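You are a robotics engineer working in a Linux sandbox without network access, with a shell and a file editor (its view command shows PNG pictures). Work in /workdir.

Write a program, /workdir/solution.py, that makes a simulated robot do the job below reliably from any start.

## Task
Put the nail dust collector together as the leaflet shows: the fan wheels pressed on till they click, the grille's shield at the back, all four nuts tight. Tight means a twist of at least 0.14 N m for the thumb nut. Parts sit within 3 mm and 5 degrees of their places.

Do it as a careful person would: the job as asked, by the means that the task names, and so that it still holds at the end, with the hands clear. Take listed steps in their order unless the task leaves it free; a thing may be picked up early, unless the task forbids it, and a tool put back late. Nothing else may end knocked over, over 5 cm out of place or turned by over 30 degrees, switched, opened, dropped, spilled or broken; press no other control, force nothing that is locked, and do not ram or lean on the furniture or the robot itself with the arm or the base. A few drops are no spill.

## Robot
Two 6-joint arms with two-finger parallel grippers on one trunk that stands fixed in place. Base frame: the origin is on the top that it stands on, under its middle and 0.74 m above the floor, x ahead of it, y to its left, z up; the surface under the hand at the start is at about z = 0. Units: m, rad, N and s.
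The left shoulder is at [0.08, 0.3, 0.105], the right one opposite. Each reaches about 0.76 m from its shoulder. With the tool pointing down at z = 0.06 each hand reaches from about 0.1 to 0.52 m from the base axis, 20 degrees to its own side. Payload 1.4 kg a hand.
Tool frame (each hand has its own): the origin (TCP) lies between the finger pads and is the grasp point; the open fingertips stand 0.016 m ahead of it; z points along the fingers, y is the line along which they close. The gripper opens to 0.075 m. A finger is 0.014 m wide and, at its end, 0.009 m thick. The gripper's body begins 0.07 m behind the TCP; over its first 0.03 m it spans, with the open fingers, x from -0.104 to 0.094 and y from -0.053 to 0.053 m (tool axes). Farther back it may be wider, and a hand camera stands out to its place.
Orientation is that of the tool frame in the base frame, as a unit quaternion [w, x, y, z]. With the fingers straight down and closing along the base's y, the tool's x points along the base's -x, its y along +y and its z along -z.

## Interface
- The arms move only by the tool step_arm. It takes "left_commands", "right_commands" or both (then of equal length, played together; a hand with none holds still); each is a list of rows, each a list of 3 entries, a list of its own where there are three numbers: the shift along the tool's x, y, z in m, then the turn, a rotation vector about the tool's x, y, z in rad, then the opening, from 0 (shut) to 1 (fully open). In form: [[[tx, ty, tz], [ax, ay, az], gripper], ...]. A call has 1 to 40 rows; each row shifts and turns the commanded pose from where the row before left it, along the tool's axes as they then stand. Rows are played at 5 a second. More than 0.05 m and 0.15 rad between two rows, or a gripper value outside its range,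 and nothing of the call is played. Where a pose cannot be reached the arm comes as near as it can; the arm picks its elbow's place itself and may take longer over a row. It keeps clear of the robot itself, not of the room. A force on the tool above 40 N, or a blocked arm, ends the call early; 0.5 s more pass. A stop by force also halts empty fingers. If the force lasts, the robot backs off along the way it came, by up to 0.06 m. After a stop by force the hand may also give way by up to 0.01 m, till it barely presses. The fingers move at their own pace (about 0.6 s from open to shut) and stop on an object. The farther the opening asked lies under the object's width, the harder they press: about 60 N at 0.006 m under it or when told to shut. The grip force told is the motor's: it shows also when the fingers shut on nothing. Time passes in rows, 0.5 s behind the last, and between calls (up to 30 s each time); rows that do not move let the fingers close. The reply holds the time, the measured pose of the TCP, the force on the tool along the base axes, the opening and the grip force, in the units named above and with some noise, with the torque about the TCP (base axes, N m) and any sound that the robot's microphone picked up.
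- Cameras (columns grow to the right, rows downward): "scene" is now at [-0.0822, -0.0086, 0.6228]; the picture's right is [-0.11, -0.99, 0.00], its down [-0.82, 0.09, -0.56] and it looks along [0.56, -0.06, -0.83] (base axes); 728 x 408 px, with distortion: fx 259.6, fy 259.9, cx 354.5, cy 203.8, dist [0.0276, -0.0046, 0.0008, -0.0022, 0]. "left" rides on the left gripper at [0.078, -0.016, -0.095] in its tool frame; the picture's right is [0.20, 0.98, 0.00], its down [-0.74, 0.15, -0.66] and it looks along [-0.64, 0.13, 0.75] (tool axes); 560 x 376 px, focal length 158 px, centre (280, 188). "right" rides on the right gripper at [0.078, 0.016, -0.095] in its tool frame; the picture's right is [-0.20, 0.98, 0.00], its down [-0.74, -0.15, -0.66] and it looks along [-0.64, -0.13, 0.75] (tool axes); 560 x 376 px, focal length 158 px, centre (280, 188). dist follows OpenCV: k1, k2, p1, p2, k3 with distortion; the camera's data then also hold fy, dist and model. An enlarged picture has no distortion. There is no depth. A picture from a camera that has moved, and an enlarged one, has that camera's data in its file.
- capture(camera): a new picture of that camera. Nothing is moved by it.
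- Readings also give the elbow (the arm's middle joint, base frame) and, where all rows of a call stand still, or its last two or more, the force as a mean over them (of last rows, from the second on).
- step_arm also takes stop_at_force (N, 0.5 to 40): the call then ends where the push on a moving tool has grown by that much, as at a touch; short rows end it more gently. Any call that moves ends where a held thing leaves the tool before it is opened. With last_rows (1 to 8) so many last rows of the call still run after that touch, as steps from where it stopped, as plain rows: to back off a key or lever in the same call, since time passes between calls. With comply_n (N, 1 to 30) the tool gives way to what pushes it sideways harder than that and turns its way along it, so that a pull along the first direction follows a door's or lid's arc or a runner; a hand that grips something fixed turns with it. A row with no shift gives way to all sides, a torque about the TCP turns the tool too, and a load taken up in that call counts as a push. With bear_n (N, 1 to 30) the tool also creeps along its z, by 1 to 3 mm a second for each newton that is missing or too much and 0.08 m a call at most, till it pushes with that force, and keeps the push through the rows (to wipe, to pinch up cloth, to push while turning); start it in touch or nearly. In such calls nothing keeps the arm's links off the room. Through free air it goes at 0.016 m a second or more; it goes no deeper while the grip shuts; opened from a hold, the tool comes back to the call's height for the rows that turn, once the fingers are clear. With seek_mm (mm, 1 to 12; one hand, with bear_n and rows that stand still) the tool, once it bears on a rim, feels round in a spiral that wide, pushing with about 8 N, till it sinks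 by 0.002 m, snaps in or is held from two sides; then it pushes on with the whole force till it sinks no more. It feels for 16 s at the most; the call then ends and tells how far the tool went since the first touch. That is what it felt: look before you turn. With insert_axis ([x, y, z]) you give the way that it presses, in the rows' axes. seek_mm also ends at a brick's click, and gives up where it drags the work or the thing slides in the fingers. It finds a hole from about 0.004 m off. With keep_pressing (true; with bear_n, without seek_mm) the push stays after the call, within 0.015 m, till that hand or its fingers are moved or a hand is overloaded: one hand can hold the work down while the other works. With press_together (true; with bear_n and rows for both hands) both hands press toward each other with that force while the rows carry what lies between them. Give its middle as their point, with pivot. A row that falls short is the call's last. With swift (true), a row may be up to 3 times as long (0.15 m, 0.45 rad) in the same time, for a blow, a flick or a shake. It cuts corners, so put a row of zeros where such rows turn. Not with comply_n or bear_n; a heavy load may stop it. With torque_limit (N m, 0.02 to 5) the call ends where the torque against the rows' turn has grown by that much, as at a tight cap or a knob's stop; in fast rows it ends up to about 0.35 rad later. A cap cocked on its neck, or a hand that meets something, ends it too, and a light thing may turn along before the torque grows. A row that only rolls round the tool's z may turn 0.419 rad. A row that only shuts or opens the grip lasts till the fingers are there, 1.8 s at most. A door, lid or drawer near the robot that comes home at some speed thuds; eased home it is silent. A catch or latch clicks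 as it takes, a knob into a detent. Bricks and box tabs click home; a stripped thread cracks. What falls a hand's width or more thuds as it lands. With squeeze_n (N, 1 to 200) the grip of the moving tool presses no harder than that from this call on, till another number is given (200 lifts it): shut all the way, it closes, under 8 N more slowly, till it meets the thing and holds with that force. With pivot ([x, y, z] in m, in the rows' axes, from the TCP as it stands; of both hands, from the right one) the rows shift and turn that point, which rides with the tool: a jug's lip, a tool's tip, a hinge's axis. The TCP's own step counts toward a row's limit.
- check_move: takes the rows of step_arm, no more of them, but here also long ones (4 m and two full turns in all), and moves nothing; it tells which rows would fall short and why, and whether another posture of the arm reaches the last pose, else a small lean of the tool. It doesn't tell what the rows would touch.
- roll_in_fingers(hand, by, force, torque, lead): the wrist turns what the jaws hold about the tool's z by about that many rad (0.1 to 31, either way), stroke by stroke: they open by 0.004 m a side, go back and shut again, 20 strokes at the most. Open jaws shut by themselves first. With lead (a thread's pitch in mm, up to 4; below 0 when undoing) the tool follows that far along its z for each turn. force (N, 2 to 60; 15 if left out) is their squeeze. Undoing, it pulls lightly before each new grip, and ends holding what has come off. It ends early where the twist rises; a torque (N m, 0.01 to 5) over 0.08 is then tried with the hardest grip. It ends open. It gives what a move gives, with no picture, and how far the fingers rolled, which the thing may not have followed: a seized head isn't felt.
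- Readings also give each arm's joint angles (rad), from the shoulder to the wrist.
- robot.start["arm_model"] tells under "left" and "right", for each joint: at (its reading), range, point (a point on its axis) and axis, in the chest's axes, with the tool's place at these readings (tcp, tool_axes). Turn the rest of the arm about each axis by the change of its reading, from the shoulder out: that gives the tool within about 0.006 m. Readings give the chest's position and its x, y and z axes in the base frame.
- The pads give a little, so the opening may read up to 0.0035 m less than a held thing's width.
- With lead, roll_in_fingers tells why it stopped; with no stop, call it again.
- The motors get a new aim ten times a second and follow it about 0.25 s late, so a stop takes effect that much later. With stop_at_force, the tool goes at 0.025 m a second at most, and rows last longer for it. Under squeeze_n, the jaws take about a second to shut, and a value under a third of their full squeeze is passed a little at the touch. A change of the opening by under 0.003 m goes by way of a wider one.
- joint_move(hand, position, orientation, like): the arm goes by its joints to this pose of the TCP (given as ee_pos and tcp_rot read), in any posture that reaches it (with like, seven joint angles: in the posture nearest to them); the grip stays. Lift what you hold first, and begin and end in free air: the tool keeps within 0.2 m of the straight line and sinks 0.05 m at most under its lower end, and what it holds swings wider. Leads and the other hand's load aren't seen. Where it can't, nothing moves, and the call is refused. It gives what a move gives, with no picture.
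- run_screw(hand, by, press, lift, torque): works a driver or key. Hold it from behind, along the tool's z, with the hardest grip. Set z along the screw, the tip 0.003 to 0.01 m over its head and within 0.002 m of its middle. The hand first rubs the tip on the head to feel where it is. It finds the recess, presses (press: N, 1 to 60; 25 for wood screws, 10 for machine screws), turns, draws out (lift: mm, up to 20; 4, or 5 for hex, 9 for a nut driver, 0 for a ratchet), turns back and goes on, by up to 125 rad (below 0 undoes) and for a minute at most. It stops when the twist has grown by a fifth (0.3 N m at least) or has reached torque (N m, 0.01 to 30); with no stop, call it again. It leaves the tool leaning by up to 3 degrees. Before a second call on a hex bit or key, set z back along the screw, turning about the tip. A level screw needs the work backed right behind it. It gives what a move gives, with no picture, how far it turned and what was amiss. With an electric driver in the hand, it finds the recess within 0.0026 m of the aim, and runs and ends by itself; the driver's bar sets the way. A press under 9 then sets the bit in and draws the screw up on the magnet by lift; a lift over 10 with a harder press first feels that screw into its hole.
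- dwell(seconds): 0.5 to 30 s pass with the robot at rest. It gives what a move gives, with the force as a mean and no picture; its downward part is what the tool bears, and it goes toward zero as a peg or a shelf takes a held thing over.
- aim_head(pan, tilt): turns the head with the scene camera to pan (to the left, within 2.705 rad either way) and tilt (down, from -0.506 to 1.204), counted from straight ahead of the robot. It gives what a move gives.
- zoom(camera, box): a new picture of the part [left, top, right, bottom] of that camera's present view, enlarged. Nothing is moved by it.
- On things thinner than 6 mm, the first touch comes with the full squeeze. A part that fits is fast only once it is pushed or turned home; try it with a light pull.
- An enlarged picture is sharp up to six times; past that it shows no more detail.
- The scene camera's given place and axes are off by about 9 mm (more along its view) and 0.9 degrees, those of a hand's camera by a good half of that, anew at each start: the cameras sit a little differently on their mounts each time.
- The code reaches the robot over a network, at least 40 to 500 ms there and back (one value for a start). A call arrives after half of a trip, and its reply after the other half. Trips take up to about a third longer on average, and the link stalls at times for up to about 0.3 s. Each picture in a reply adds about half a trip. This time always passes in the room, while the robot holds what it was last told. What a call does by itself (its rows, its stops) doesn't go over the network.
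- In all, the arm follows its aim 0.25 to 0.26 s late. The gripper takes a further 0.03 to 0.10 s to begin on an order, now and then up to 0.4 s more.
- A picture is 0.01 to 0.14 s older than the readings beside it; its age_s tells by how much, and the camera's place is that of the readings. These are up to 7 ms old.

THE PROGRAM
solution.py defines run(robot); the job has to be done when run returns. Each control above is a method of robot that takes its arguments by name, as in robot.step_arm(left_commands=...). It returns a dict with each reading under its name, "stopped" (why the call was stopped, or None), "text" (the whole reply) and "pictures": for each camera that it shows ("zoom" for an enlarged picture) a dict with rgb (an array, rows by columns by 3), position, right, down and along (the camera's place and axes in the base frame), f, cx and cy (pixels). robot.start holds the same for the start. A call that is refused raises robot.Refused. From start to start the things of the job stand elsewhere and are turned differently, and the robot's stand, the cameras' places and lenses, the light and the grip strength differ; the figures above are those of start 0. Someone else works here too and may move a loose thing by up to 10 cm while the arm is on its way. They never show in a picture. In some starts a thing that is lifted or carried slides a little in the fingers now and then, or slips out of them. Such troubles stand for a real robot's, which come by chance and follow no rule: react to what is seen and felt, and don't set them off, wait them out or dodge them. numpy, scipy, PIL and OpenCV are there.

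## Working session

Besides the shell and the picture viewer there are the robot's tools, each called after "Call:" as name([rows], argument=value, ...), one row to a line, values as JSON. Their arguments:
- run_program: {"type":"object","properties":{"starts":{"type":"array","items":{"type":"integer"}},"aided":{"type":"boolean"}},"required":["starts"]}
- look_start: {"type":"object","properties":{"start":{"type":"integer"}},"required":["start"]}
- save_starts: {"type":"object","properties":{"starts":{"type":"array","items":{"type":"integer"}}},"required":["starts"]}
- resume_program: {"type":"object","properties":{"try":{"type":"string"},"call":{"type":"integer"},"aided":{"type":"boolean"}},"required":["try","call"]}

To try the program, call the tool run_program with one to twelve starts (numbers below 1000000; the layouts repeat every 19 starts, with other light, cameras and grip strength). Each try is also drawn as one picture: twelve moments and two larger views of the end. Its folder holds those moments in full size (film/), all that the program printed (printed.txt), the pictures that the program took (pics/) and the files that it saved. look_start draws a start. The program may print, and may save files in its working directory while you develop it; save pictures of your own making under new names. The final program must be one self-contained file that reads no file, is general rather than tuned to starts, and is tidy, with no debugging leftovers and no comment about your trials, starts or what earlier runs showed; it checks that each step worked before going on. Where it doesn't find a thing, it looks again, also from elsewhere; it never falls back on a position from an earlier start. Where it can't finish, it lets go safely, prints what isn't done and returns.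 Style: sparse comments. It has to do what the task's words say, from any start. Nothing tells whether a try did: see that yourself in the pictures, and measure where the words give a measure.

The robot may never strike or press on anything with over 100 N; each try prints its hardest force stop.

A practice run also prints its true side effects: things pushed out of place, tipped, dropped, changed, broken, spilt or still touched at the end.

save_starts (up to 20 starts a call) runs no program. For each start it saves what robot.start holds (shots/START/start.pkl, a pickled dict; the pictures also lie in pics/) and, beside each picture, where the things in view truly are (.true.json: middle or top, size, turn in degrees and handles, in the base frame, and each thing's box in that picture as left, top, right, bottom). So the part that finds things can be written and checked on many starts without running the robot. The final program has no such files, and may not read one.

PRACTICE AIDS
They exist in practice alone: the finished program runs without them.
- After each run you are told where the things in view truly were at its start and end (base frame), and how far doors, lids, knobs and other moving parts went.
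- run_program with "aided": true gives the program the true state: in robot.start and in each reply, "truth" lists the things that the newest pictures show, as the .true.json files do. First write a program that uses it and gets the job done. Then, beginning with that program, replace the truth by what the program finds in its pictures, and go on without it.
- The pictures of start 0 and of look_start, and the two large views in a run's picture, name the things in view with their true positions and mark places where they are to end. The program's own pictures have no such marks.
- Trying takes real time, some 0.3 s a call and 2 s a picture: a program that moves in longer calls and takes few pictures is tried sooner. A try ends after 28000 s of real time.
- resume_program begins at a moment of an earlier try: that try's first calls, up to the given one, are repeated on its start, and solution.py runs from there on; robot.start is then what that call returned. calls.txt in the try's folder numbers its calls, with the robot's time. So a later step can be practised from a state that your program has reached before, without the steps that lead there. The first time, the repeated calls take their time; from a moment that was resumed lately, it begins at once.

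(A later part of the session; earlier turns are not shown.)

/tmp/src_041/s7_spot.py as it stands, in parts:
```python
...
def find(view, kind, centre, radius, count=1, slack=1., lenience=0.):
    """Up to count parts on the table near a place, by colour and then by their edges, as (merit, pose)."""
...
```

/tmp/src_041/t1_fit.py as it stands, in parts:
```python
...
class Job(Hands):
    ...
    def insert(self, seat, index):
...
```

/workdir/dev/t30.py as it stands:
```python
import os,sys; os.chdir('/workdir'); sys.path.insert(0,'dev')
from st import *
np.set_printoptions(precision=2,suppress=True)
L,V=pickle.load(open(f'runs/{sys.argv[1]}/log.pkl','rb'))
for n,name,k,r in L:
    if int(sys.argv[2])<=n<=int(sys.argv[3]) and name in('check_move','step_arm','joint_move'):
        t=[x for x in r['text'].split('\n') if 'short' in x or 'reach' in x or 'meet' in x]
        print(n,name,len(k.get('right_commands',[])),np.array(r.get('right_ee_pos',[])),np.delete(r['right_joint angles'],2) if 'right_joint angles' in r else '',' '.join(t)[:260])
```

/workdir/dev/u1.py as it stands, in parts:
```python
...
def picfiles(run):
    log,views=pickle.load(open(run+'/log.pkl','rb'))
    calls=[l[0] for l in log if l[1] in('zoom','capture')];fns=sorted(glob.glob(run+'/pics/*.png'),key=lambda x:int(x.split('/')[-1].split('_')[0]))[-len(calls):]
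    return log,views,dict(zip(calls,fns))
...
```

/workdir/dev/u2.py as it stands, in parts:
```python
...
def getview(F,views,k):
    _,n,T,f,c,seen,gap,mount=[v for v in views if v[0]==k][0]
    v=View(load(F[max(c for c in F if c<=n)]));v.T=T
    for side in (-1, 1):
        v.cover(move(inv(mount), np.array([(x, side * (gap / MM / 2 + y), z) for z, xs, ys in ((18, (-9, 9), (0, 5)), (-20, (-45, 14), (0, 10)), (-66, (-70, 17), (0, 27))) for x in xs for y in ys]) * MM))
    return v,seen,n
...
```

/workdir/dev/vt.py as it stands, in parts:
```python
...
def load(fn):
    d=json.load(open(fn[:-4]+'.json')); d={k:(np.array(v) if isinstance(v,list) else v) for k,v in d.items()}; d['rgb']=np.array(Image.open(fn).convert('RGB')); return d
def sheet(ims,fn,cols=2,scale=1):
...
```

View /workdir/view/a.png

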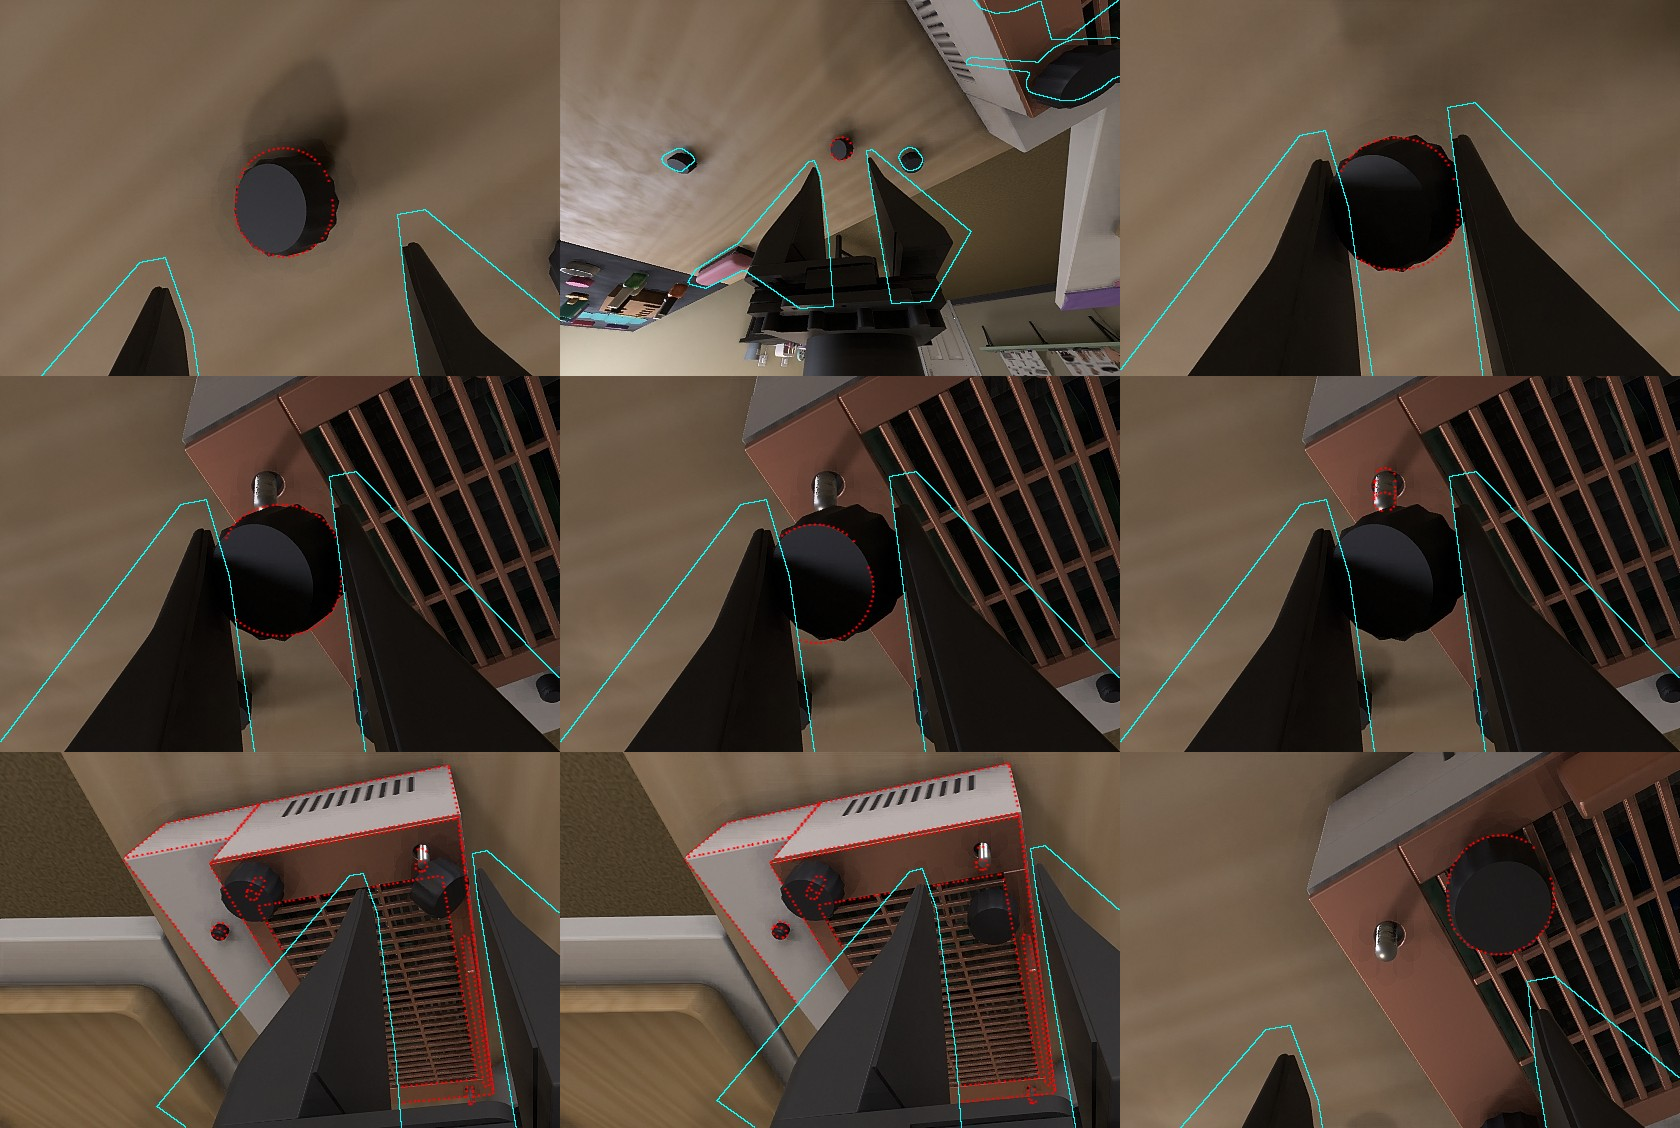

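```bash
cd /workdir; cat > dev/u10.py <<'EOF'
import pickle,sys,glob,numpy as np
# when do table nuts/motors shift by a few mm
for run in sys.argv[1:]:
    log,_=pickle.load(open(run+'/log.pkl','rb'));known=[]
    for n,name,k,r in log:
        for t in r.get('truth',[]):
            kind=t['name'].split()[-1]
            if kind not in('nut','motor','wheel') or t['foot_top_z'][0]>.004: continue
            c=np.array(t['centre']);m=[x for x in known if x[0]==kind and np.linalg.norm(x[1][:2]-c[:2])<.02]
            if not m: known.append([kind,c,n,t['foot_top_z'][1]]);continue
            if np.linalg.norm(m[0][1]-c)>.003 or abs(t['foot_top_z'][1]-m[0][3])>.002: print(run[5:],kind,m[0][2],'->',n,m[0][1],c,t['foot_top_z']);m[0][1]=c;m[0][3]=t['foot_top_z'][1]
            m[0][2]=n
EOF
python3 dev/u10.py runs/042_start62; grep -n "stow\|case place\|carried\|bring\|dragged\|CHECK" runs/042_start62/log.txt | cut -c1-150 | head -40
```

```text
042_start62 nut 93 -> 94 [ 0.412 -0.166  0.008] [ 0.41  -0.166  0.009] [-0.002, 0.02]
042_start62 nut 94 -> 95 [ 0.41  -0.166  0.009] [ 0.414 -0.172  0.01 ] [-0.005, 0.026]
042_start62 nut 94 -> 95 [ 0.367 -0.175  0.01 ] [ 0.363 -0.176  0.008] [0.0, 0.017]
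26:44 68s case place 0.33 55 145 ['wheel', 'motor', 'nut', 'nut'] 2.7 
27:45 68s stow wheel 5.2 [275.7 -68.7] [ 229.2 -316.6] 
32:63 104s stow motor 3.7 [193.  17.] [ 370.  -300.9] 
37:80 126s stow nut 2.6 [ 322. -128.] [ 366.7 -178.2] 
42:97 144s stow nut 3.3 [366.9 -55.7] [ 446.1 -354.8] 
55:123 172s case place 0.33 55 145 [] 2.7 
59:136 210s carried [ 2.4 -5.6 19.8 -0.8 -0.6 -0.1] 9.6 
74:165 244s CHECKPOINT 0 
92:195 292s CHECKPOINT 1 
114:238 334s CHECKPOINT 2 
136:271 372s CHECKPOINT 3 
154:311 414s CHECKPOINT 4 
155:311 414s bring guard inf [(np.float64(12.5), None), (np.float64(3.7), 'grille'), (np.float64(16.5), 'filter'), (np.float64(14.5), 'nut')] [-0.1  0
156:312 414s stow grille 2.1 [ 377.3 -427.9] [ 307.9 -332.2] 
161:329 440s bring guard inf [(np.float64(1.7), None)] [-0.1  0.1 -0. ] 
164:336 455s dragged [-98. 100.  -0.] [-102.3   98.9    0. ] 
187:374 500s CHECKPOINT 5 
188:374 500s bring filter 6.0 [(np.float64(1.4), None)] [-0.1  0.  -0. ] 
191:381 517s dragged [-139.4   13.4   -0. ] [-138.4   16.2    0. ] 
213:419 560s CHECKPOINT 6 
214:419 560s bring filter inf [(np.float64(2.5), None)] [-0.2  0.1 -0. ] 
217:426 579s dragged [-221.3   93.    -0. ] [-219.4   90.7    0. ] 
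239:468 630s CHECKPOINT 7 
259:506 678s CHECKPOINT 8 
290:613 912s CHECKPOINT 9 
319:681 998s bring nut inf [(inf, None)] None 
372:844 1325s CHECKPOINT 10 
410:970 1587s CHECKPOINT 11 
```

```bash
cd /workdir; sed -n 26,46p runs/042_start62/log.txt | cut -c1-170; python3 - <<'EOF'
import pickle
log,_=pickle.load(open('runs/042_start62/log.pkl','rb'))
for n,name,k,r in log:
    if 86<n<99 and 'right_ee_pos' in r: print(n,name,r['right_ee_pos'],r['right_finger_gap'],r['right_wrist_force'],len(k.get('right_commands',[])),[(t['centre'],t['foot_top_z']) for t in r.get('truth',[]) if 'nut' in t['name'] and abs(t['centre'][1]+.17)<.02])
EOF
for r in runs/039_* runs/040_* runs/042_*; do python3 dev/u10.py $r; done | grep nut | awk '$NF+0>0.019 || 1' | grep -v "0.017\]\|0.016\]" | head -30
```

```text
44 68s case place 0.33 55 145 ['wheel', 'motor', 'nut', 'nut'] 2.7 
45 68s stow wheel 5.2 [275.7 -68.7] [ 229.2 -316.6] 
49 85s measure wheel 0.75 [-1.  -1.  -0.4 -0.1  0.5 -0.2] #7
53 91s at grasp wheel 1.2 [-0.8 -1.   0.1  0.  -0.1 -0.2] [ 0.5 -0.7 -0.1  0.1  0.5  0.8] 
54 92s grip 22.3 56.0 [-0.7  0.   0.2 -0.  -0.1 -0. ] 
59 100s put [-2.1  0.4 -1.   0.4  0.   0.6] 
63 104s stow motor 3.7 [193.  17.] [ 370.  -300.9] 
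67 109s measure motor 0.78 [-0.1 -1.4  1.   0.2  0.2 -0.2] #8
70 113s at grasp motor 0.9 [-0.5 -0.8  0.5 -0.  -0.  -0.1] [ 0.3 -0.4 -0.6  0.4  0.4  0.7] 
71 114s grip 30.1 56.2 [ 1.  -0.   2.7 -0.   0.5 -0. ] 
76 122s put [-0.7  0.2 -2.4 -0.1 -0.4 -0.3] 
80 126s stow nut 2.6 [ 322. -128.] [ 366.7 -178.2] 
84 130s measure nut 0.65 [ 0.2 -3.6  2.6 -0.7 -0.3 -0.7] #9
87 134s at grasp nut 0.8 [ 2.2 -0.2  1.3  0.  -0.  -0.2] [ 0.5 -0.8 -0.2  0.1  0.6  0.7] 
88 135s grip 20.8 55.7 [ 2.2 -0.   2.  -0.   0.2 -0. ] 
93 140s put [-1.   2.2  0.6  0.1 -0.6 -0.1] 
97 144s stow nut 3.3 [366.9 -55.7] [ 446.1 -354.8] 
101 148s measure nut 0.67 [-2.1 -2.6  3.9 -0.5  0.1 -0.4] #10
104 152s at grasp nut 1.0 [ 0.7 -0.4 -0.4 -0.  -0.2 -0.2] [ 0.6 -0.9  0.   0.1  0.6  0.8] 
105 153s grip 20.7 56.1 [ 2.3 -0.   2.6 -0.   0.5 -0. ] 
110 161s put [-1.2  0.7  0.2  0.9  0.2  0.6] 
87 step_arm [0.3235, -0.1256, 0.0202] 0.043 [-4.0, -2.8, -0.1] 3 [([0.412, -0.166, 0.008], [0.0, 0.017])]
88 step_arm [0.3234, -0.1255, 0.0193] 0.0208 [-2.8, -2.2, 1.3] 1 [([0.412, -0.166, 0.008], [0.0, 0.017])]
89 step_arm [0.3211, -0.1277, 0.0407] 0.0208 [0.5, 0.5, -2.3] 4 [([0.412, -0.166, 0.008], [0.0, 0.017])]
91 step_arm [0.3615, -0.1689, 0.045] 0.0208 [-7.8, -4.0, -1.8] 3 [([0.412, -0.166, 0.008], [0.0, 0.017]), ([0.363, -0.171, 0.034], [0.026, 0.043])]
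92 step_arm [0.3639, -0.1731, 0.045] 0.0208 [-2.5, -0.5, -1.6] 2 [([0.412, -0.166, 0.008], [0.0, 0.017]), ([0.365, -0.175, 0.034], [0.026, 0.043])]
93 step_arm [0.3661, -0.1725, 0.0201] 0.0208 [-0.5, 2.1, 3.0] 4 [([0.412, -0.166, 0.008], [0.0, 0.017]), ([0.367, -0.175, 0.01], [0.001, 0.018])]
94 step_arm [0.3635, -0.1731, 0.0193] 0.0208 [-2.0, 1.4, 3.8] 2 [([0.41, -0.166, 0.009], [-0.002, 0.02]), ([0.365, -0.176, 0.009], [0.0, 0.017])]
95 step_arm [0.362, -0.1743, 0.0188] 0.0378 [-2.1, -0.3, 1.6] 1 [([0.414, -0.172, 0.01], [-0.005, 0.026]), ([0.363, -0.176, 0.008], [0.0, 0.017])]
96 step_arm [0.361, -0.1755, 0.0426] 0.0378 [1.1, 1.5, -2.6] 4 [([0.414, -0.172, 0.01], [-0.005, 0.026]), ([0.363, -0.176, 0.008], [0.0, 0.017])]
039_start15 nut 912 -> 995 [ 0.43  -0.192  0.008] [ 0.426 -0.189  0.013] [0.004, 0.021]
039_start15 nut 1016 -> 1090 [ 0.426 -0.19   0.008] [ 0.421 -0.19   0.012] [0.003, 0.02]
039_start15 nut 1197 -> 1268 [ 0.417 -0.187  0.008] [ 0.416 -0.183  0.013] [0.004, 0.021]
039_start15 nut 1289 -> 1357 [ 0.415 -0.183  0.008] [ 0.414 -0.181  0.012] [0.004, 0.021]
039_start15 nut 1357 -> 1358 [ 0.414 -0.181  0.012] [ 0.413 -0.181  0.01 ] [0.002, 0.019]
042_start62 nut 93 -> 94 [ 0.412 -0.166  0.008] [ 0.41  -0.166  0.009] [-0.002, 0.02]
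042_start62 nut 94 -> 95 [ 0.41  -0.166  0.009] [ 0.414 -0.172  0.01 ] [-0.005, 0.026]
042_start67 nut 110 -> 111 [ 0.358 -0.206  0.01 ] [ 0.36  -0.206  0.009] [-0.002, 0.021]
042_start67 nut 112 -> 113 [ 0.36  -0.206  0.009] [ 0.365 -0.207  0.01 ] [-0.004, 0.025]
```

```bash
cd /workdir; for s in 58 64 69; do echo == $s; grep -B7 -A3 "TROUBLE" runs/042_start$s/log.txt | cut -c1-165 | sed 's/np.float64//g'; done
```

```text
== 58
337 377s measure motor 0.92 [ 0.4  0.4 -0.9  0.7  0.4  0.1] #36
337 377s seated motor 0.92 [ 0.4  0.4 -0.9  0.7  0.4  0.1] 
337 377s CHECKPOINT 2 
345 377s fetch wheel [ 96.4 -42.2] [(1.6), (1.6), (2.6)] 
349 383s measure wheel 0.65 [ 1.5  3.6  0.2  0.5  0.1 -0.2] #37
353 390s at grasp wheel 1.1 [-0.9 -0.6  0.2 -0.1 -0.3 -0.2] [ 0.1 -0.3 -1.1  0.9  0.1  0.3] 
354 390s grip 0.0 37.8 [ 0.4  0.   2.8 -0.   0.4 -0. ] 
357 394s TROUBLE the fingers missed the wheel 
370 405s measure case 0.72 [-0.6  0.2 -0.1 -0.   0.  -0.3] #38
370 405s survey grille [((0.76), 346.0, -356.0)] 
370 405s survey rest [((0.51), 686.0, -348.0)] 
--
370 405s survey nut [((0.44), 280.0, -214.0), ((0.35), 228.0, 118.0), ((0.34), 150.0, 120.0), ((0.31), 177.0, -11.0)] 
371 405s fetch wheel [ 38.8 -70.1] [] 
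374 405s stow wheel 14.0 [ 38.8 -70.1] [ 455.6 -192.2] 
378 425s measure wheel 0.63 [ 0.9  3.1  0.2  0.5 -0.7  0.1] #39
381 429s at grasp wheel 1.1 [ 6.4  2.5 -2.2 -0.4  1.8 -0.8] [ 0.1  0.3 -0.4 -0.   0.4  0.2] 
382 431s grip 22.1 53.0 [ 6.7  0.  -1.8  0.   2.1 -0. ] 
386 441s STOPPED step_arm stopped in row 4 (right hand): the held thing left the tool; the commanded pose is now the measured one 
386 441s TROUBLE the arm was stopped: stopped in row 4 (right hand): the held thing left the tool; the commanded pose is now the measured one 
399 453s measure case 0.73 [ 0.  -0.  -0.1 -0.   0.   0. ] #40
399 453s survey grille [((0.76), 346.0, -356.0)] 
399 453s survey rest [((0.5), 684.0, -348.0)] 
== 64
201 292s measure motor 0.92 [-0.1 -0.4 -1.1 -0.3  0.5 -0.1] #32
201 292s seated motor 0.92 [-0.1 -0.4 -1.1 -0.3  0.5 -0.1] 
201 292s CHECKPOINT 2 
209 292s fetch wheel [ 200.8 -258. ] [(0.2), (0.2), (0.2)] 
213 300s measure wheel 0.8 [ 2.  -0.7 -2.2  0.   0.2  0. ] #33
217 306s at grasp wheel 0.2 [ 0.5  0.3  0.4 -0.1  0.2 -0. ] [ 0.9 -0.4 -0.5  0.9  0.5  1.2] 
218 307s grip 0.1 38.4 [ 0.6  0.   0.9 -0.   0.3 -0. ] 
221 311s TROUBLE the fingers missed the wheel 
234 322s measure case 0.69 [-0.2 -0.4  0.1 -0.  -0.  -0.5] #34
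234 322s survey grille [((0.67), 337.0, -393.0)] 
234 322s survey rest [((0.5), 713.0, -362.0)] 
== 69
423 639s measure grille 0.83 [ 0.3 -2.1 -2.7  0.  -0.1  0.1] #87
427 647s at grasp grille 0.2 [ 0.2 -0.4  0.6 -0.1 -0.  -0.2] [ 0.  -0.6 -0.1 -0.2  0.3  0.2] 
428 648s grip 3.1 51.5 [ 0.1 -0.   0.8 -0.  -0.  -0. ] 
430 650s held 1 0.78 [ 0.3  0.1  1.3 -0.4 -0.1 -0.1] #88
430 650s turn 0.2 
433 656s fell short [-0.  -1.6  0.4 -1.5  4.2 -0.6] 
437 660s fell short [-0.2 -0.7  0.3 -1.3  4.1 -0.5] 
438 661s TROUBLE the arm does not get there 
443 669s put [-7.  -2.6  6.9 -0.5  2.4  0.4] 
459 685s measure case 0.79 [-0.3  0.6  0.1  0.  -0.  -0.1] #89
459 685s survey grille [((0.76), 371.0, -404.0)] 
--
975 1834s measure closed 0.75 [-0.1  0.1  1.4  0.2 -0.6  0. ] #130
979 1842s measure rest 0.64 [ 2.   1.4 -0.3  0.4 -0.8 -0.2] #131
982 1847s at grasp rest 1.2 [-1.2  0.5 -1.  -0.1 -0.5  0. ] [ 0.3 -0.6 -0.7  0.5  0.4  0.3] 
983 1849s grip 45.0 51.0 [-0.3  0.   1.6  0.  -0.1  0. ] 
985 1850s held 1 0.82 [ 3.3 -0.1 -1.3  0.5 -1.2  0. ] #132
985 1850s turn 0.2 
987 1854s STOPPED step_arm stopped in row 11 (right hand): the held thing left the tool; the commanded pose is now the measured one 
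987 1854s TROUBLE the arm was stopped: stopped in row 11 (right hand): the held thing left the tool; the commanded pose is now the measured one 
1000 1866s measure closed 0.75 [-0.7  0.6 -0.2  0.3 -0.  -0.2] #133
1000 1866s survey rest [((0.45), 495.0, -242.0)] 
1000 1866s fetch rest [ 495.2 -242.1] [(0.2), (1.3), (2.3)] 
```

```bash
cd /workdir; grep -n "TROUBLE\|CHECKP\|stow\|fetch\|bring\|dragged\|fell\|resync\|STOP" runs/042_start67/log.txt | cut -c1-150 | sed 's/np.float64//g' | awk 'NR<=95'
```

```text
27:45 75s stow motor 3.3 [372.  -29.1] [ 436.6 -137.9] 
32:63 110s stow nut 2.4 [ 269.3 -133.8] [ 355.5 -206.4] 
37:80 131s stow nut 3.1 [227.6 -59.8] [ 309.7 -313.1] 
42:97 152s stow nut 4.1 [304.9  -3.9] [ 364.8 -243.6] 
74:168 262s CHECKPOINT 0 
75:168 262s fetch motor [ 434.8 -139.8] [(1.8), (1.8), (1.9)] 
96:200 309s CHECKPOINT 1 
97:200 309s fetch motor [410.3 -81.9] [(1.8), (1.9), (1.9)] 
122:235 356s CHECKPOINT 2 
123:235 356s fetch wheel [ 276.8 -245.5] [(0.5), (0.5), (0.6)] 
126:240 362s fetch wheel [ 165.7 -153.3] [(0.7), (0.7), (0.7)] 
147:279 415s CHECKPOINT 3 
148:287 415s fetch wheel [ 224.1 -284.1] [(0.1), (0.2), (0.2)] 
173:328 470s CHECKPOINT 4 
174:328 470s bring guard inf [((15.2), None), ((17.2), 'grille'), ((17.1), 'filter')] [-0.   0.1 -0. ] 
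177:335 490s dragged [-1.3 60.  -0. ] [ 3.5 57.7 -0. ] 
179:338 493s bring guard inf [((14.7), None), ((16.7), 'grille'), ((15.2), 'filter')] [ 0.  0. -0.] 
182:346 504s dragged [ 1.6 19.9 -0. ] [ 5.4 20.1 -0. ] 
184:349 506s bring guard inf [((18.8), None), ((20.8), 'grille'), ((12.6), 'filter')] [ 0.1  0.1 -0. ] 
185:349 506s bring filter inf [((1.7), None)] [-0.1  0.1 -0. ] 
188:357 522s dragged [-92.6 105.   -0. ] [-99.  105.8  -0. ] 
190:361 524s stow filter 2.4 [ 507.8 -379.5] [ 449.4 -278.2] 
195:377 544s bring guard inf [((8.6), None), ((10.6), 'grille'), ((10.6), 'filter')] [ 0.1  0.1 -0. ] 
198:386 564s dragged [ 63.1 147.   -0. ] [ 67.4 152.8  -0. ] 
200:389 566s bring guard 7.0 [((5.7), None), ((4.2), 'grille'), ((7.8), 'filter'), ((7.7), 'nut'), (
201:390 566s stow grille 8.3 [ 409.9 -436.2] [ 190.8 -191.4] 
206:411 601s bring guard 7.0 [((2.2), None)] [-0.2  0.  -0. ] 
209:418 630s dragged [-152.3   49.2   -0. ] [-149.4   47.    -0. ] 
211:421 632s fetch guard [ 489.9 -447.4] [(1.0), (1.3), (2.0)] 
242:489 738s resync 4.1 
259:506 754s CHECKPOINT 5 
260:506 754s fetch filter [ 450.2 -274.3] [(0.1), (1.1), (1.6)] 
280:536 788s CHECKPOINT 6 
281:536 788s bring filter inf [((2.4), None)] [-0.2  0.1 -0. ] 
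284:543 811s dragged [-186.   117.4   -0. ] [-188.5  112.2    0. ] 
286:546 814s fetch filter [ 518.4 -457.2] [(0.3), (0.6), (1.3)] 
314:589 874s CHECKPOINT 7 
315:599 874s fetch grille [ 188.9 -188.5] [(2.4), (2.6), (3.1)] 
319:613 895s resync 9.5 
320:633 904s fetch grille [ 189.3 -187.5] [(2.3), (3.0), (3.4)] 
321:636 914s fell short [ 0.5 -2.  -4.6  4.5  3.2  2.5] 
325:651 931s resync 8.8 
326:671 940s fetch grille [ 189.2 -188. ] [(2.4), (3.1), (3.5)] 
327:674 951s fell short [ 0.1 -1.  -5.   4.5  1.9  1.4] 
331:689 967s resync 9.0 
332:709 977s fetch grille [ 189.4 -187.6] [(2.3), (3.0), (3.4)] 
333:712 987s fell short [ 0.4 -1.8 -4.9  4.8  2.8  2. ] 
337:727 1003s resync 8.8 
338:747 1012s fetch grille [ 189.4 -187.6] [(2.3), (3.0), (3.4)] 
339:750 1022s fell short [ 0.2 -1.5 -5.   4.9  2.3  1.6] 
343:765 1039s resync 8.9 
344:785 1049s fetch grille [ 189.1 -187.8] [(2.4), (3.1), (3.5)] 
345:788 1059s fell short [ 0.7 -1.6 -4.5  4.2  2.6  1.9] 
349:803 1075s resync 9.5 
350:823 1084s fetch grille [ 189.4 -187.9] [(2.4), (3.0), (3.5)] 
351:826 1094s fell short [ 0.6 -1.6 -4.9  4.8  2.7  2.2] 
355:841 1110s resync 9.8 
356:847 1120s TROUBLE the grille could not be picked up 
361:870 1130s fetch grille [ 189.4 -190.8] [(2.6), (2.8), (4.0)] 
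365:885 1159s resync 10.6 
366:905 1169s fetch grille [ 189.1 -187.9] [(2.4), (3.1), (3.5)] 
367:908 1180s fell short [ 0.9 -1.8 -5.1  5.1  2.7  1.7] 
371:923 1196s resync 9.5 
372:943 1205s fetch grille [ 189.3 -187.9] [(2.4), (3.0), (3.5)] 
373:946 1215s fell short [ 0.4 -0.7 -5.2  5.1  3.1  2.4] 
377:961 1231s resync 8.7 
378:981 1241s fetch grille [ 189.5 -187.7] [(2.3), (3.0), (3.4)] 
379:984 1250s fell short [ 1.  -1.8 -4.9  4.7  2.9  2.2] 
383:999 1267s resync 9.7 
384:1019 1276s fetch grille [ 189.3 -187.9] [(2.4), (3.1), (3.5)] 
385:1022 1286s fell short [ 1.  -1.4 -4.8  4.7  2.6  2.3] 
389:1037 1303s resync 8.5 
390:1057 1312s fetch grille [ 189.5 -187.7] [(2.3), (3.4), (3.0)] 
391:1060 1324s fell short [ 0.5 -1.6 -4.1  3.9  2.3  1.9] 
395:1075 1340s resync 8.1 
396:1095 1349s fetch grille [ 189.2 -187.6] [(2.4), (3.0), (3.4)] 
397:1098 1360s fell short [ 0.3 -1.5 -4.6  4.2  2.6  1.8] 
401:1114 1377s resync 9.3 
402:1120 1387s TROUBLE the grille could not be picked up 
407:1144 1397s fetch grille [ 189.4 -190.8] [(2.8), (2.6), (3.2)] 
412:1158 1428s resync 10.1 
413:1183 1438s fetch grille [ 188.9 -188.1] [(2.5), (3.2), (3.7)] 
414:1186 1449s fell short [ 0.4 -2.1 -5.   4.8  1.8  1.2] 
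419:1201 1466s resync 9.2 
420:1226 1476s fetch grille [ 188.8 -188.1] [(2.5), (3.2), (3.7)] 
421:1229 1486s fell short [ 0.  -2.6 -4.4  4.3  2.   1.2] 
426:1244 1504s resync 7.9 
427:1269 1513s fetch grille [ 189.3 -188. ] [(2.5), (3.2), (3.7)] 
428:1272 1524s fell short [ 0.2 -2.  -4.2  3.9  2.1  1.8] 
433:1287 1541s resync 9.9 
434:1312 1551s fetch grille [ 189.1 -188.4] [(2.5), (3.2), (3.7)] 
435:1315 1561s fell short [ 0.6 -2.9 -4.6  4.5  2.8  1.9] 
440:1330 1579s resync 9.4 
441:1355 1588s fetch grille [ 189.1 -187.9] [(3.2), (2.5), (3.7)] 
442:1358 1599s fell short [ 0.3 -1.4 -4.6  4.8  2.1  1.8] 
```

```bash
cd /workdir; python3 - <<'EOF'
import pickle,numpy as np
log,_=pickle.load(open('runs/042_start67/log.pkl','rb'))
for n,name,k,r in log:
    if 603<n<615 or 633<n<640:
        t=r['text'].replace('\n',' | ')
        i=t.find('clock')
        print(n,name,r.get('right_ee_pos'),r.get('right_joint angles'),(t[:i] if i>=0 else t)[:260], '...', t[t.find('fall short')-20:][:200] if 'short' in t[260:] else '')
EOF
grep -n "TROUBLE\|CHECKP\|stow\|fetch\|bring\|dragged\|STOP\|grasp" runs/042_start67/log.txt | cut -c1-150 | sed 's/np.float64//g' | awk '$1+0>445' | head -36; python3 dev/t30.py 2>/dev/null | head -1
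```

```text
604 zoom None None 1.55 times; it has an f, cx and cy of its own ... 
605 zoom None None 1.56 times; it has an f, cx and cy of its own ... 
606 check_move None None every row is in reach ... 
607 step_arm [0.1396, -0.2008, 0.0793] [0.581, -0.578, 0.0, 2.41, 1.279, 1.587, 1.248]  ... 
608 step_arm [0.1399, -0.2033, 0.0781] [0.562, -0.579, 0.0, 2.417, 1.279, 1.585, 1.239]  ... 
609 zoom None None 1.55 times; it has an f, cx and cy of its own ... 
610 step_arm [0.147, -0.2032, 0.0687] [0.553, -0.808, 0.0, 2.543, 1.164, 1.6, 1.248]  ... 
611 step_arm [0.147, -0.2033, 0.0687] [0.553, -0.808, 0.0, 2.543, 1.164, 1.6, 1.248]  ...  tilt: [-0.45, 0.951]
612 step_arm [0.1488, -0.2024, 0.0711] [0.555, -0.845, 0.0, 2.548, 1.157, 1.604, 1.25]  ...  tilt: [-0.45, 0.951]
613 step_arm [0.1497, -0.2046, 0.0707] [0.539, -0.846, 0.0, 2.55, 1.159, 1.606, 1.248]  ... 
614 joint_move [0.1498, -0.2048, 0.0707] [0.539, -0.845, 0.0, 2.55, 1.161, 1.606, 1.246]  ... 
634 check_move None None every row is in reach ... 
635 step_arm [0.1889, -0.0701, 0.155] [0.934, -0.152, 0.0, 1.845, 1.321, 1.634, 1.567]  ... 
636 step_arm [0.1906, -0.0705, 0.1545] [0.929, -0.147, 0.0, 1.841, 1.323, 1.639, 1.573]  ... 
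637 joint_move [0.1901, -0.0701, 0.1546] [0.93, -0.147, 0.0, 1.841, 1.323, 1.637, 1.574]  ... 
638 check_move None None every row is in reach ... 
639 step_arm [0.1838, -0.0642, 0.1219] [0.935, -0.084, 0.0, 1.915, 1.25, 1.592, 1.543]  ... 
448:1400 1628s fetch grille [ 189.4 -187.9] [(3.1), (2.5), (3.7)] 
455:1429 1668s TROUBLE the grille could not be picked up 
456:1435 1676s STOPPED step_arm stopped in row 12 (right hand): the arm was blocked; the commanded pose is now the measured one 
457:1435 1676s TROUBLE the arm was stopped: stopped in row 12 (right hand): the arm was blocked; the commanded pose is now the measured one 
462:1461 1684s fetch grille [ 189.4 -190.8] [(3.2), (2.6), (2.8)] 
467:1495 1722s fetch grille [ 188.5 -188.2] [(3.9), (2.4), (3.5)] 
473:1523 1761s at grasp grille 5.0 [-3.3  0.6 -8.5 -1.1 -1.4  1.9] [ 1.4 -1.4 -1.4  1.4  1.4  1.4] 
474:1523 1761s TROUBLE the fingers do not get round the grille 
479:1544 1772s fetch grille [ 189.4 -190.8] [(2.6), (2.8), (4.5)] 
484:1579 1811s fetch grille [ 189.4 -187.9] [(2.4), (3.4), (4.5)] 
490:1617 1847s fetch grille [ 189.1 -187.8] [(3.5), (3.1), (2.4)] 
496:1654 1884s fetch grille [ 189.7 -187.7] [(3.0), (3.4), (4.4)] 
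502:1679 1921s at grasp grille 4.0 [-1.4  0.1 -5.1 -0.6 -0.9  1.1] [ 0.9 -1.4 -1.4  1.4  1.4  1.4] 
526:1722 1974s CHECKPOINT 8 
527:1722 1974s fetch nut [ 311.4 -312.8] [(2.1), (2.1), (2.1)] 
529:1730 1986s at grasp nut 1.1 [ 0.7 -0.2  1.3 -0.4 -0.1 -0.3] [ 0.4 -0.3 -0.3  0.3  0.5  0.6] 
553:1823 2203s STOPPED step_arm stopped in row 6 (right hand): the torque grew by the amount asked; the commanded pose is now the measured one 
555:1830 2218s STOPPED step_arm stopped in row 17 (right hand): the torque grew by the amount asked; the commanded pose is now the measured one 
557:1831 2220s STOPPED step_arm stopped in row 6 (right hand): the torque grew by the amount asked; the commanded pose is now the measured one 
560:1833 2223s CHECKPOINT 9 
561:1833 2223s fetch nut [ 356.6 -207.4] [(2.2), (2.2), (2.2)] 
563:1841 2237s at grasp nut 0.4 [ 0.3  0.   1.6  0.1  0.2 -0.2] [ 0.4 -0.8 -0.3  0.3  0.5  0.5] 
583:1930 2438s STOPPED step_arm stopped in row 27 (right hand): the torque grew by the amount asked; the commanded pose is now the measured one 
585:1937 2454s STOPPED step_arm stopped in row 17 (right hand): the torque grew by the amount asked; the commanded pose is now the measured one 
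587:1938 2456s STOPPED step_arm stopped in row 3 (right hand): the torque grew by the amount asked; the commanded pose is now the measured one 
590:1940 2459s CHECKPOINT 10 
591:1940 2459s fetch nut [ 371.5 -241.4] [(2.1), (2.1), (2.2)] 
593:1947 2469s at grasp nut 0.9 [ 1.2 -1.7  0.2  0.2  0.   0.3] [ 0.4 -0.8 -0.2  0.3  0.6  0.6] 
619:2042 2690s STOPPED step_arm stopped in row 6 (right hand): the torque grew by the amount asked; the commanded pose is now the measured one 
621:2049 2699s STOPPED step_arm stopped in row 5 (right hand): the torque grew by the amount asked; the commanded pose is now the measured one 
623:2050 2706s STOPPED step_arm stopped in row 16 (right hand): the torque grew by the amount asked; the commanded pose is now the measured one 
626:2052 2709s CHECKPOINT 11 
627:2052 2709s fetch nut [ 362.4 -155.4] [(2.1), (2.1), (2.1)] 
629:2060 2723s at grasp nut 0.7 [-0.1 -0.4  0.9  0.   0.  -0. ] [ 0.2 -0.7 -0.5  0.5  0.6  0.2] 
664:2221 3025s STOPPED step_arm stopped in row 13 (right hand): the torque grew by the amount asked; the commanded pose is now the measured one 
666:2227 3040s STOPPED step_arm stopped in row 19 (right hand): the torque grew by the amount asked; the commanded pose is now the measured one 
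```

```bash
cd /workdir; for f in runs/03[5-9]_*/log.txt runs/04*/log.txt; do awk -v f=$f '/at grasp/{k=$5} /held thing left/&&/STOPPED/{print f,$1,k,"left"} /slipped out/{print f,$1,k,"slipped"} /HEARD/{print f,$1,k,"thud"}' $f; done; echo; cat runs/03[5-9]_*/log.txt runs/04*/log.txt | grep "at grasp" | awk '{print $5}' | sort | uniq -c; ls -d runs/03[5-9]_* runs/04* | wc -l; python3 - <<'EOF'
import pickle,numpy as np,glob
# positions before and after each slip
for run,n0 in (('042_start58',386),('042_start69',987)):
    log,_=pickle.load(open(f'runs/{run}/log.pkl','rb'))
    for n,name,k,r in log:
        if n0-3<=n<=n0+3 and 'right_ee_pos' in r: print(run,n,r['right_ee_pos'],r['right_finger_gap'],[(t['centre'],t['foot_top_z']) for t in r.get('truth',[]) if t['name'].endswith('wheel' if n0<500 else 'rest')])
EOF
```

```text
runs/038_start0/log.txt 956 nut left
runs/038_start6/log.txt 1242 guard thud
runs/038_start6/log.txt 1705 nut left
runs/038_start6/log.txt 1714 nut left
runs/038_start6/log.txt 2018 rest left
runs/038_start8/log.txt 750 nut left
runs/038_start8/log.txt 775 nut left
runs/039_start11/log.txt 139 motor left
runs/039_start15/log.txt 545 nut left
runs/039_start15/log.txt 617 nut left
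runs/039_start15/log.txt 635 nut left
runs/039_start15/log.txt 663 nut left
runs/039_start15/log.txt 756 nut left
runs/039_start15/log.txt 804 nut left
runs/039_start15/log.txt 813 nut left
runs/039_start15/log.txt 830 nut left
runs/039_start15/log.txt 837 nut left
runs/039_start15/log.txt 845 nut left
runs/039_start15/log.txt 862 nut left
runs/039_start15/log.txt 878 nut left
runs/039_start15/log.txt 885 nut left
runs/039_start16/log.txt 878 nut left
runs/039_start22/log.txt 819 nut left
runs/039_start25/log.txt 750 nut left
runs/039_start25/log.txt 1455 rest left
runs/039_start25/log.txt 1457 rest slipped
runs/040_start29/log.txt 630 grille slipped
runs/040_start29/log.txt 677 grille slipped
runs/040_start29/log.txt 716 grille slipped
runs/040_start29/log.txt 752 grille slipped
runs/040_start29/log.txt 780 grille slipped
runs/040_start29/log.txt 808 grille slipped
runs/040_start35/log.txt 416 filter left
runs/040_start37/log.txt 1198 nut left
runs/040_start37/log.txt 1309 nut left
runs/040_start37/log.txt 1316 nut left
runs/040_start37/log.txt 1384 nut left
runs/042_start58/log.txt 386 wheel left
runs/042_start69/log.txt 987 rest left
runs/042_start69/log.txt 1063 rest left

     46 case
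     93 filter
     66 grille
     42 guard
    182 motor
    233 nut
     37 rest
    113 wheel
52
042_start58 383 [0.0434, -0.0712, 0.0463] 0.0221 [([0.171, -0.205, 0.008], [0.0, 0.016]), ([0.038, -0.068, 0.026], [0.017, 0.035])]
042_start58 386 [0.0535, -0.0695, 0.0878] 0.0001 [([0.171, -0.205, 0.008], [0.0, 0.016]), ([0.027, -0.067, 0.008], [0.0, 0.016])]
042_start58 387 [0.0533, -0.0695, 0.0879] 0.0059 [([0.171, -0.205, 0.008], [0.0, 0.016]), ([0.027, -0.067, 0.008], [0.0, 0.016])]
042_start58 388 [0.0534, -0.0704, 0.123] 0.0059 [([0.171, -0.205, 0.008], [0.0, 0.016]), ([0.027, -0.067, 0.008], [0.0, 0.016])]
042_start58 389 [0.0539, -0.0703, 0.1228] 0.0059 [([0.171, -0.205, 0.008], [0.0, 0.016]), ([0.027, -0.067, 0.008], [0.0, 0.016])]
042_start69 984 [0.4969, -0.3886, 0.0623] 0.045 [([0.509, -0.397, 0.042], [0.024, 0.06])]
042_start69 987 [0.4749, -0.2298, 0.1028] 0.0 [([0.5, -0.241, 0.018], [0.0, 0.035])]
042_start69 988 [0.4759, -0.2309, 0.1031] 0.0062 [([0.5, -0.241, 0.018], [0.0, 0.035])]
042_start69 989 [0.4757, -0.2306, 0.1316] 0.0062 [([0.5, -0.241, 0.018], [0.0, 0.035])]
042_start69 990 [0.4758, -0.2304, 0.1315] 0.0062 [([0.5, -0.241, 0.018], [0.0, 0.035])]
```

```bash
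cd /workdir; cat > dev/u11.py <<'EOF'
import os,sys,re; os.chdir('/workdir'); sys.path.insert(0,'dev')
from u2 import *
run='runs/042_start62';log,views,F=picfiles(run);ims=[]
for k,c,h in ((99,(285,200),90),(107,(435,135),45),(108,(430,150),60),(109,(430,150),60),(110,(430,165),45),(112,(380,140),90)):
    v,seen,n=getview(F,views,k)
    im=v.rgb[max(c[1]-h,0):c[1]+h,c[0]-h:c[0]+h].astype(float)
    ims.append(cv2.resize((255*(im/255)**.55).astype(np.uint8),(400,400),interpolation=cv2.INTER_CUBIC))
    print(k,n,v.f,[(t['centre'],t['foot_top_z']) for t in [x for x in log if x[0]<=n and 'truth' in x[3]][-1][3]['truth'] if 'nut' in t['name']])
sheet(ims,3)
EOF
python3 dev/u11.py
```

```text
Traceback (most recent call last):
  File "/workdir/dev/u11.py", line 2, in <module>
    from u2 import *
ModuleNotFoundError: No module named 'u2'
```

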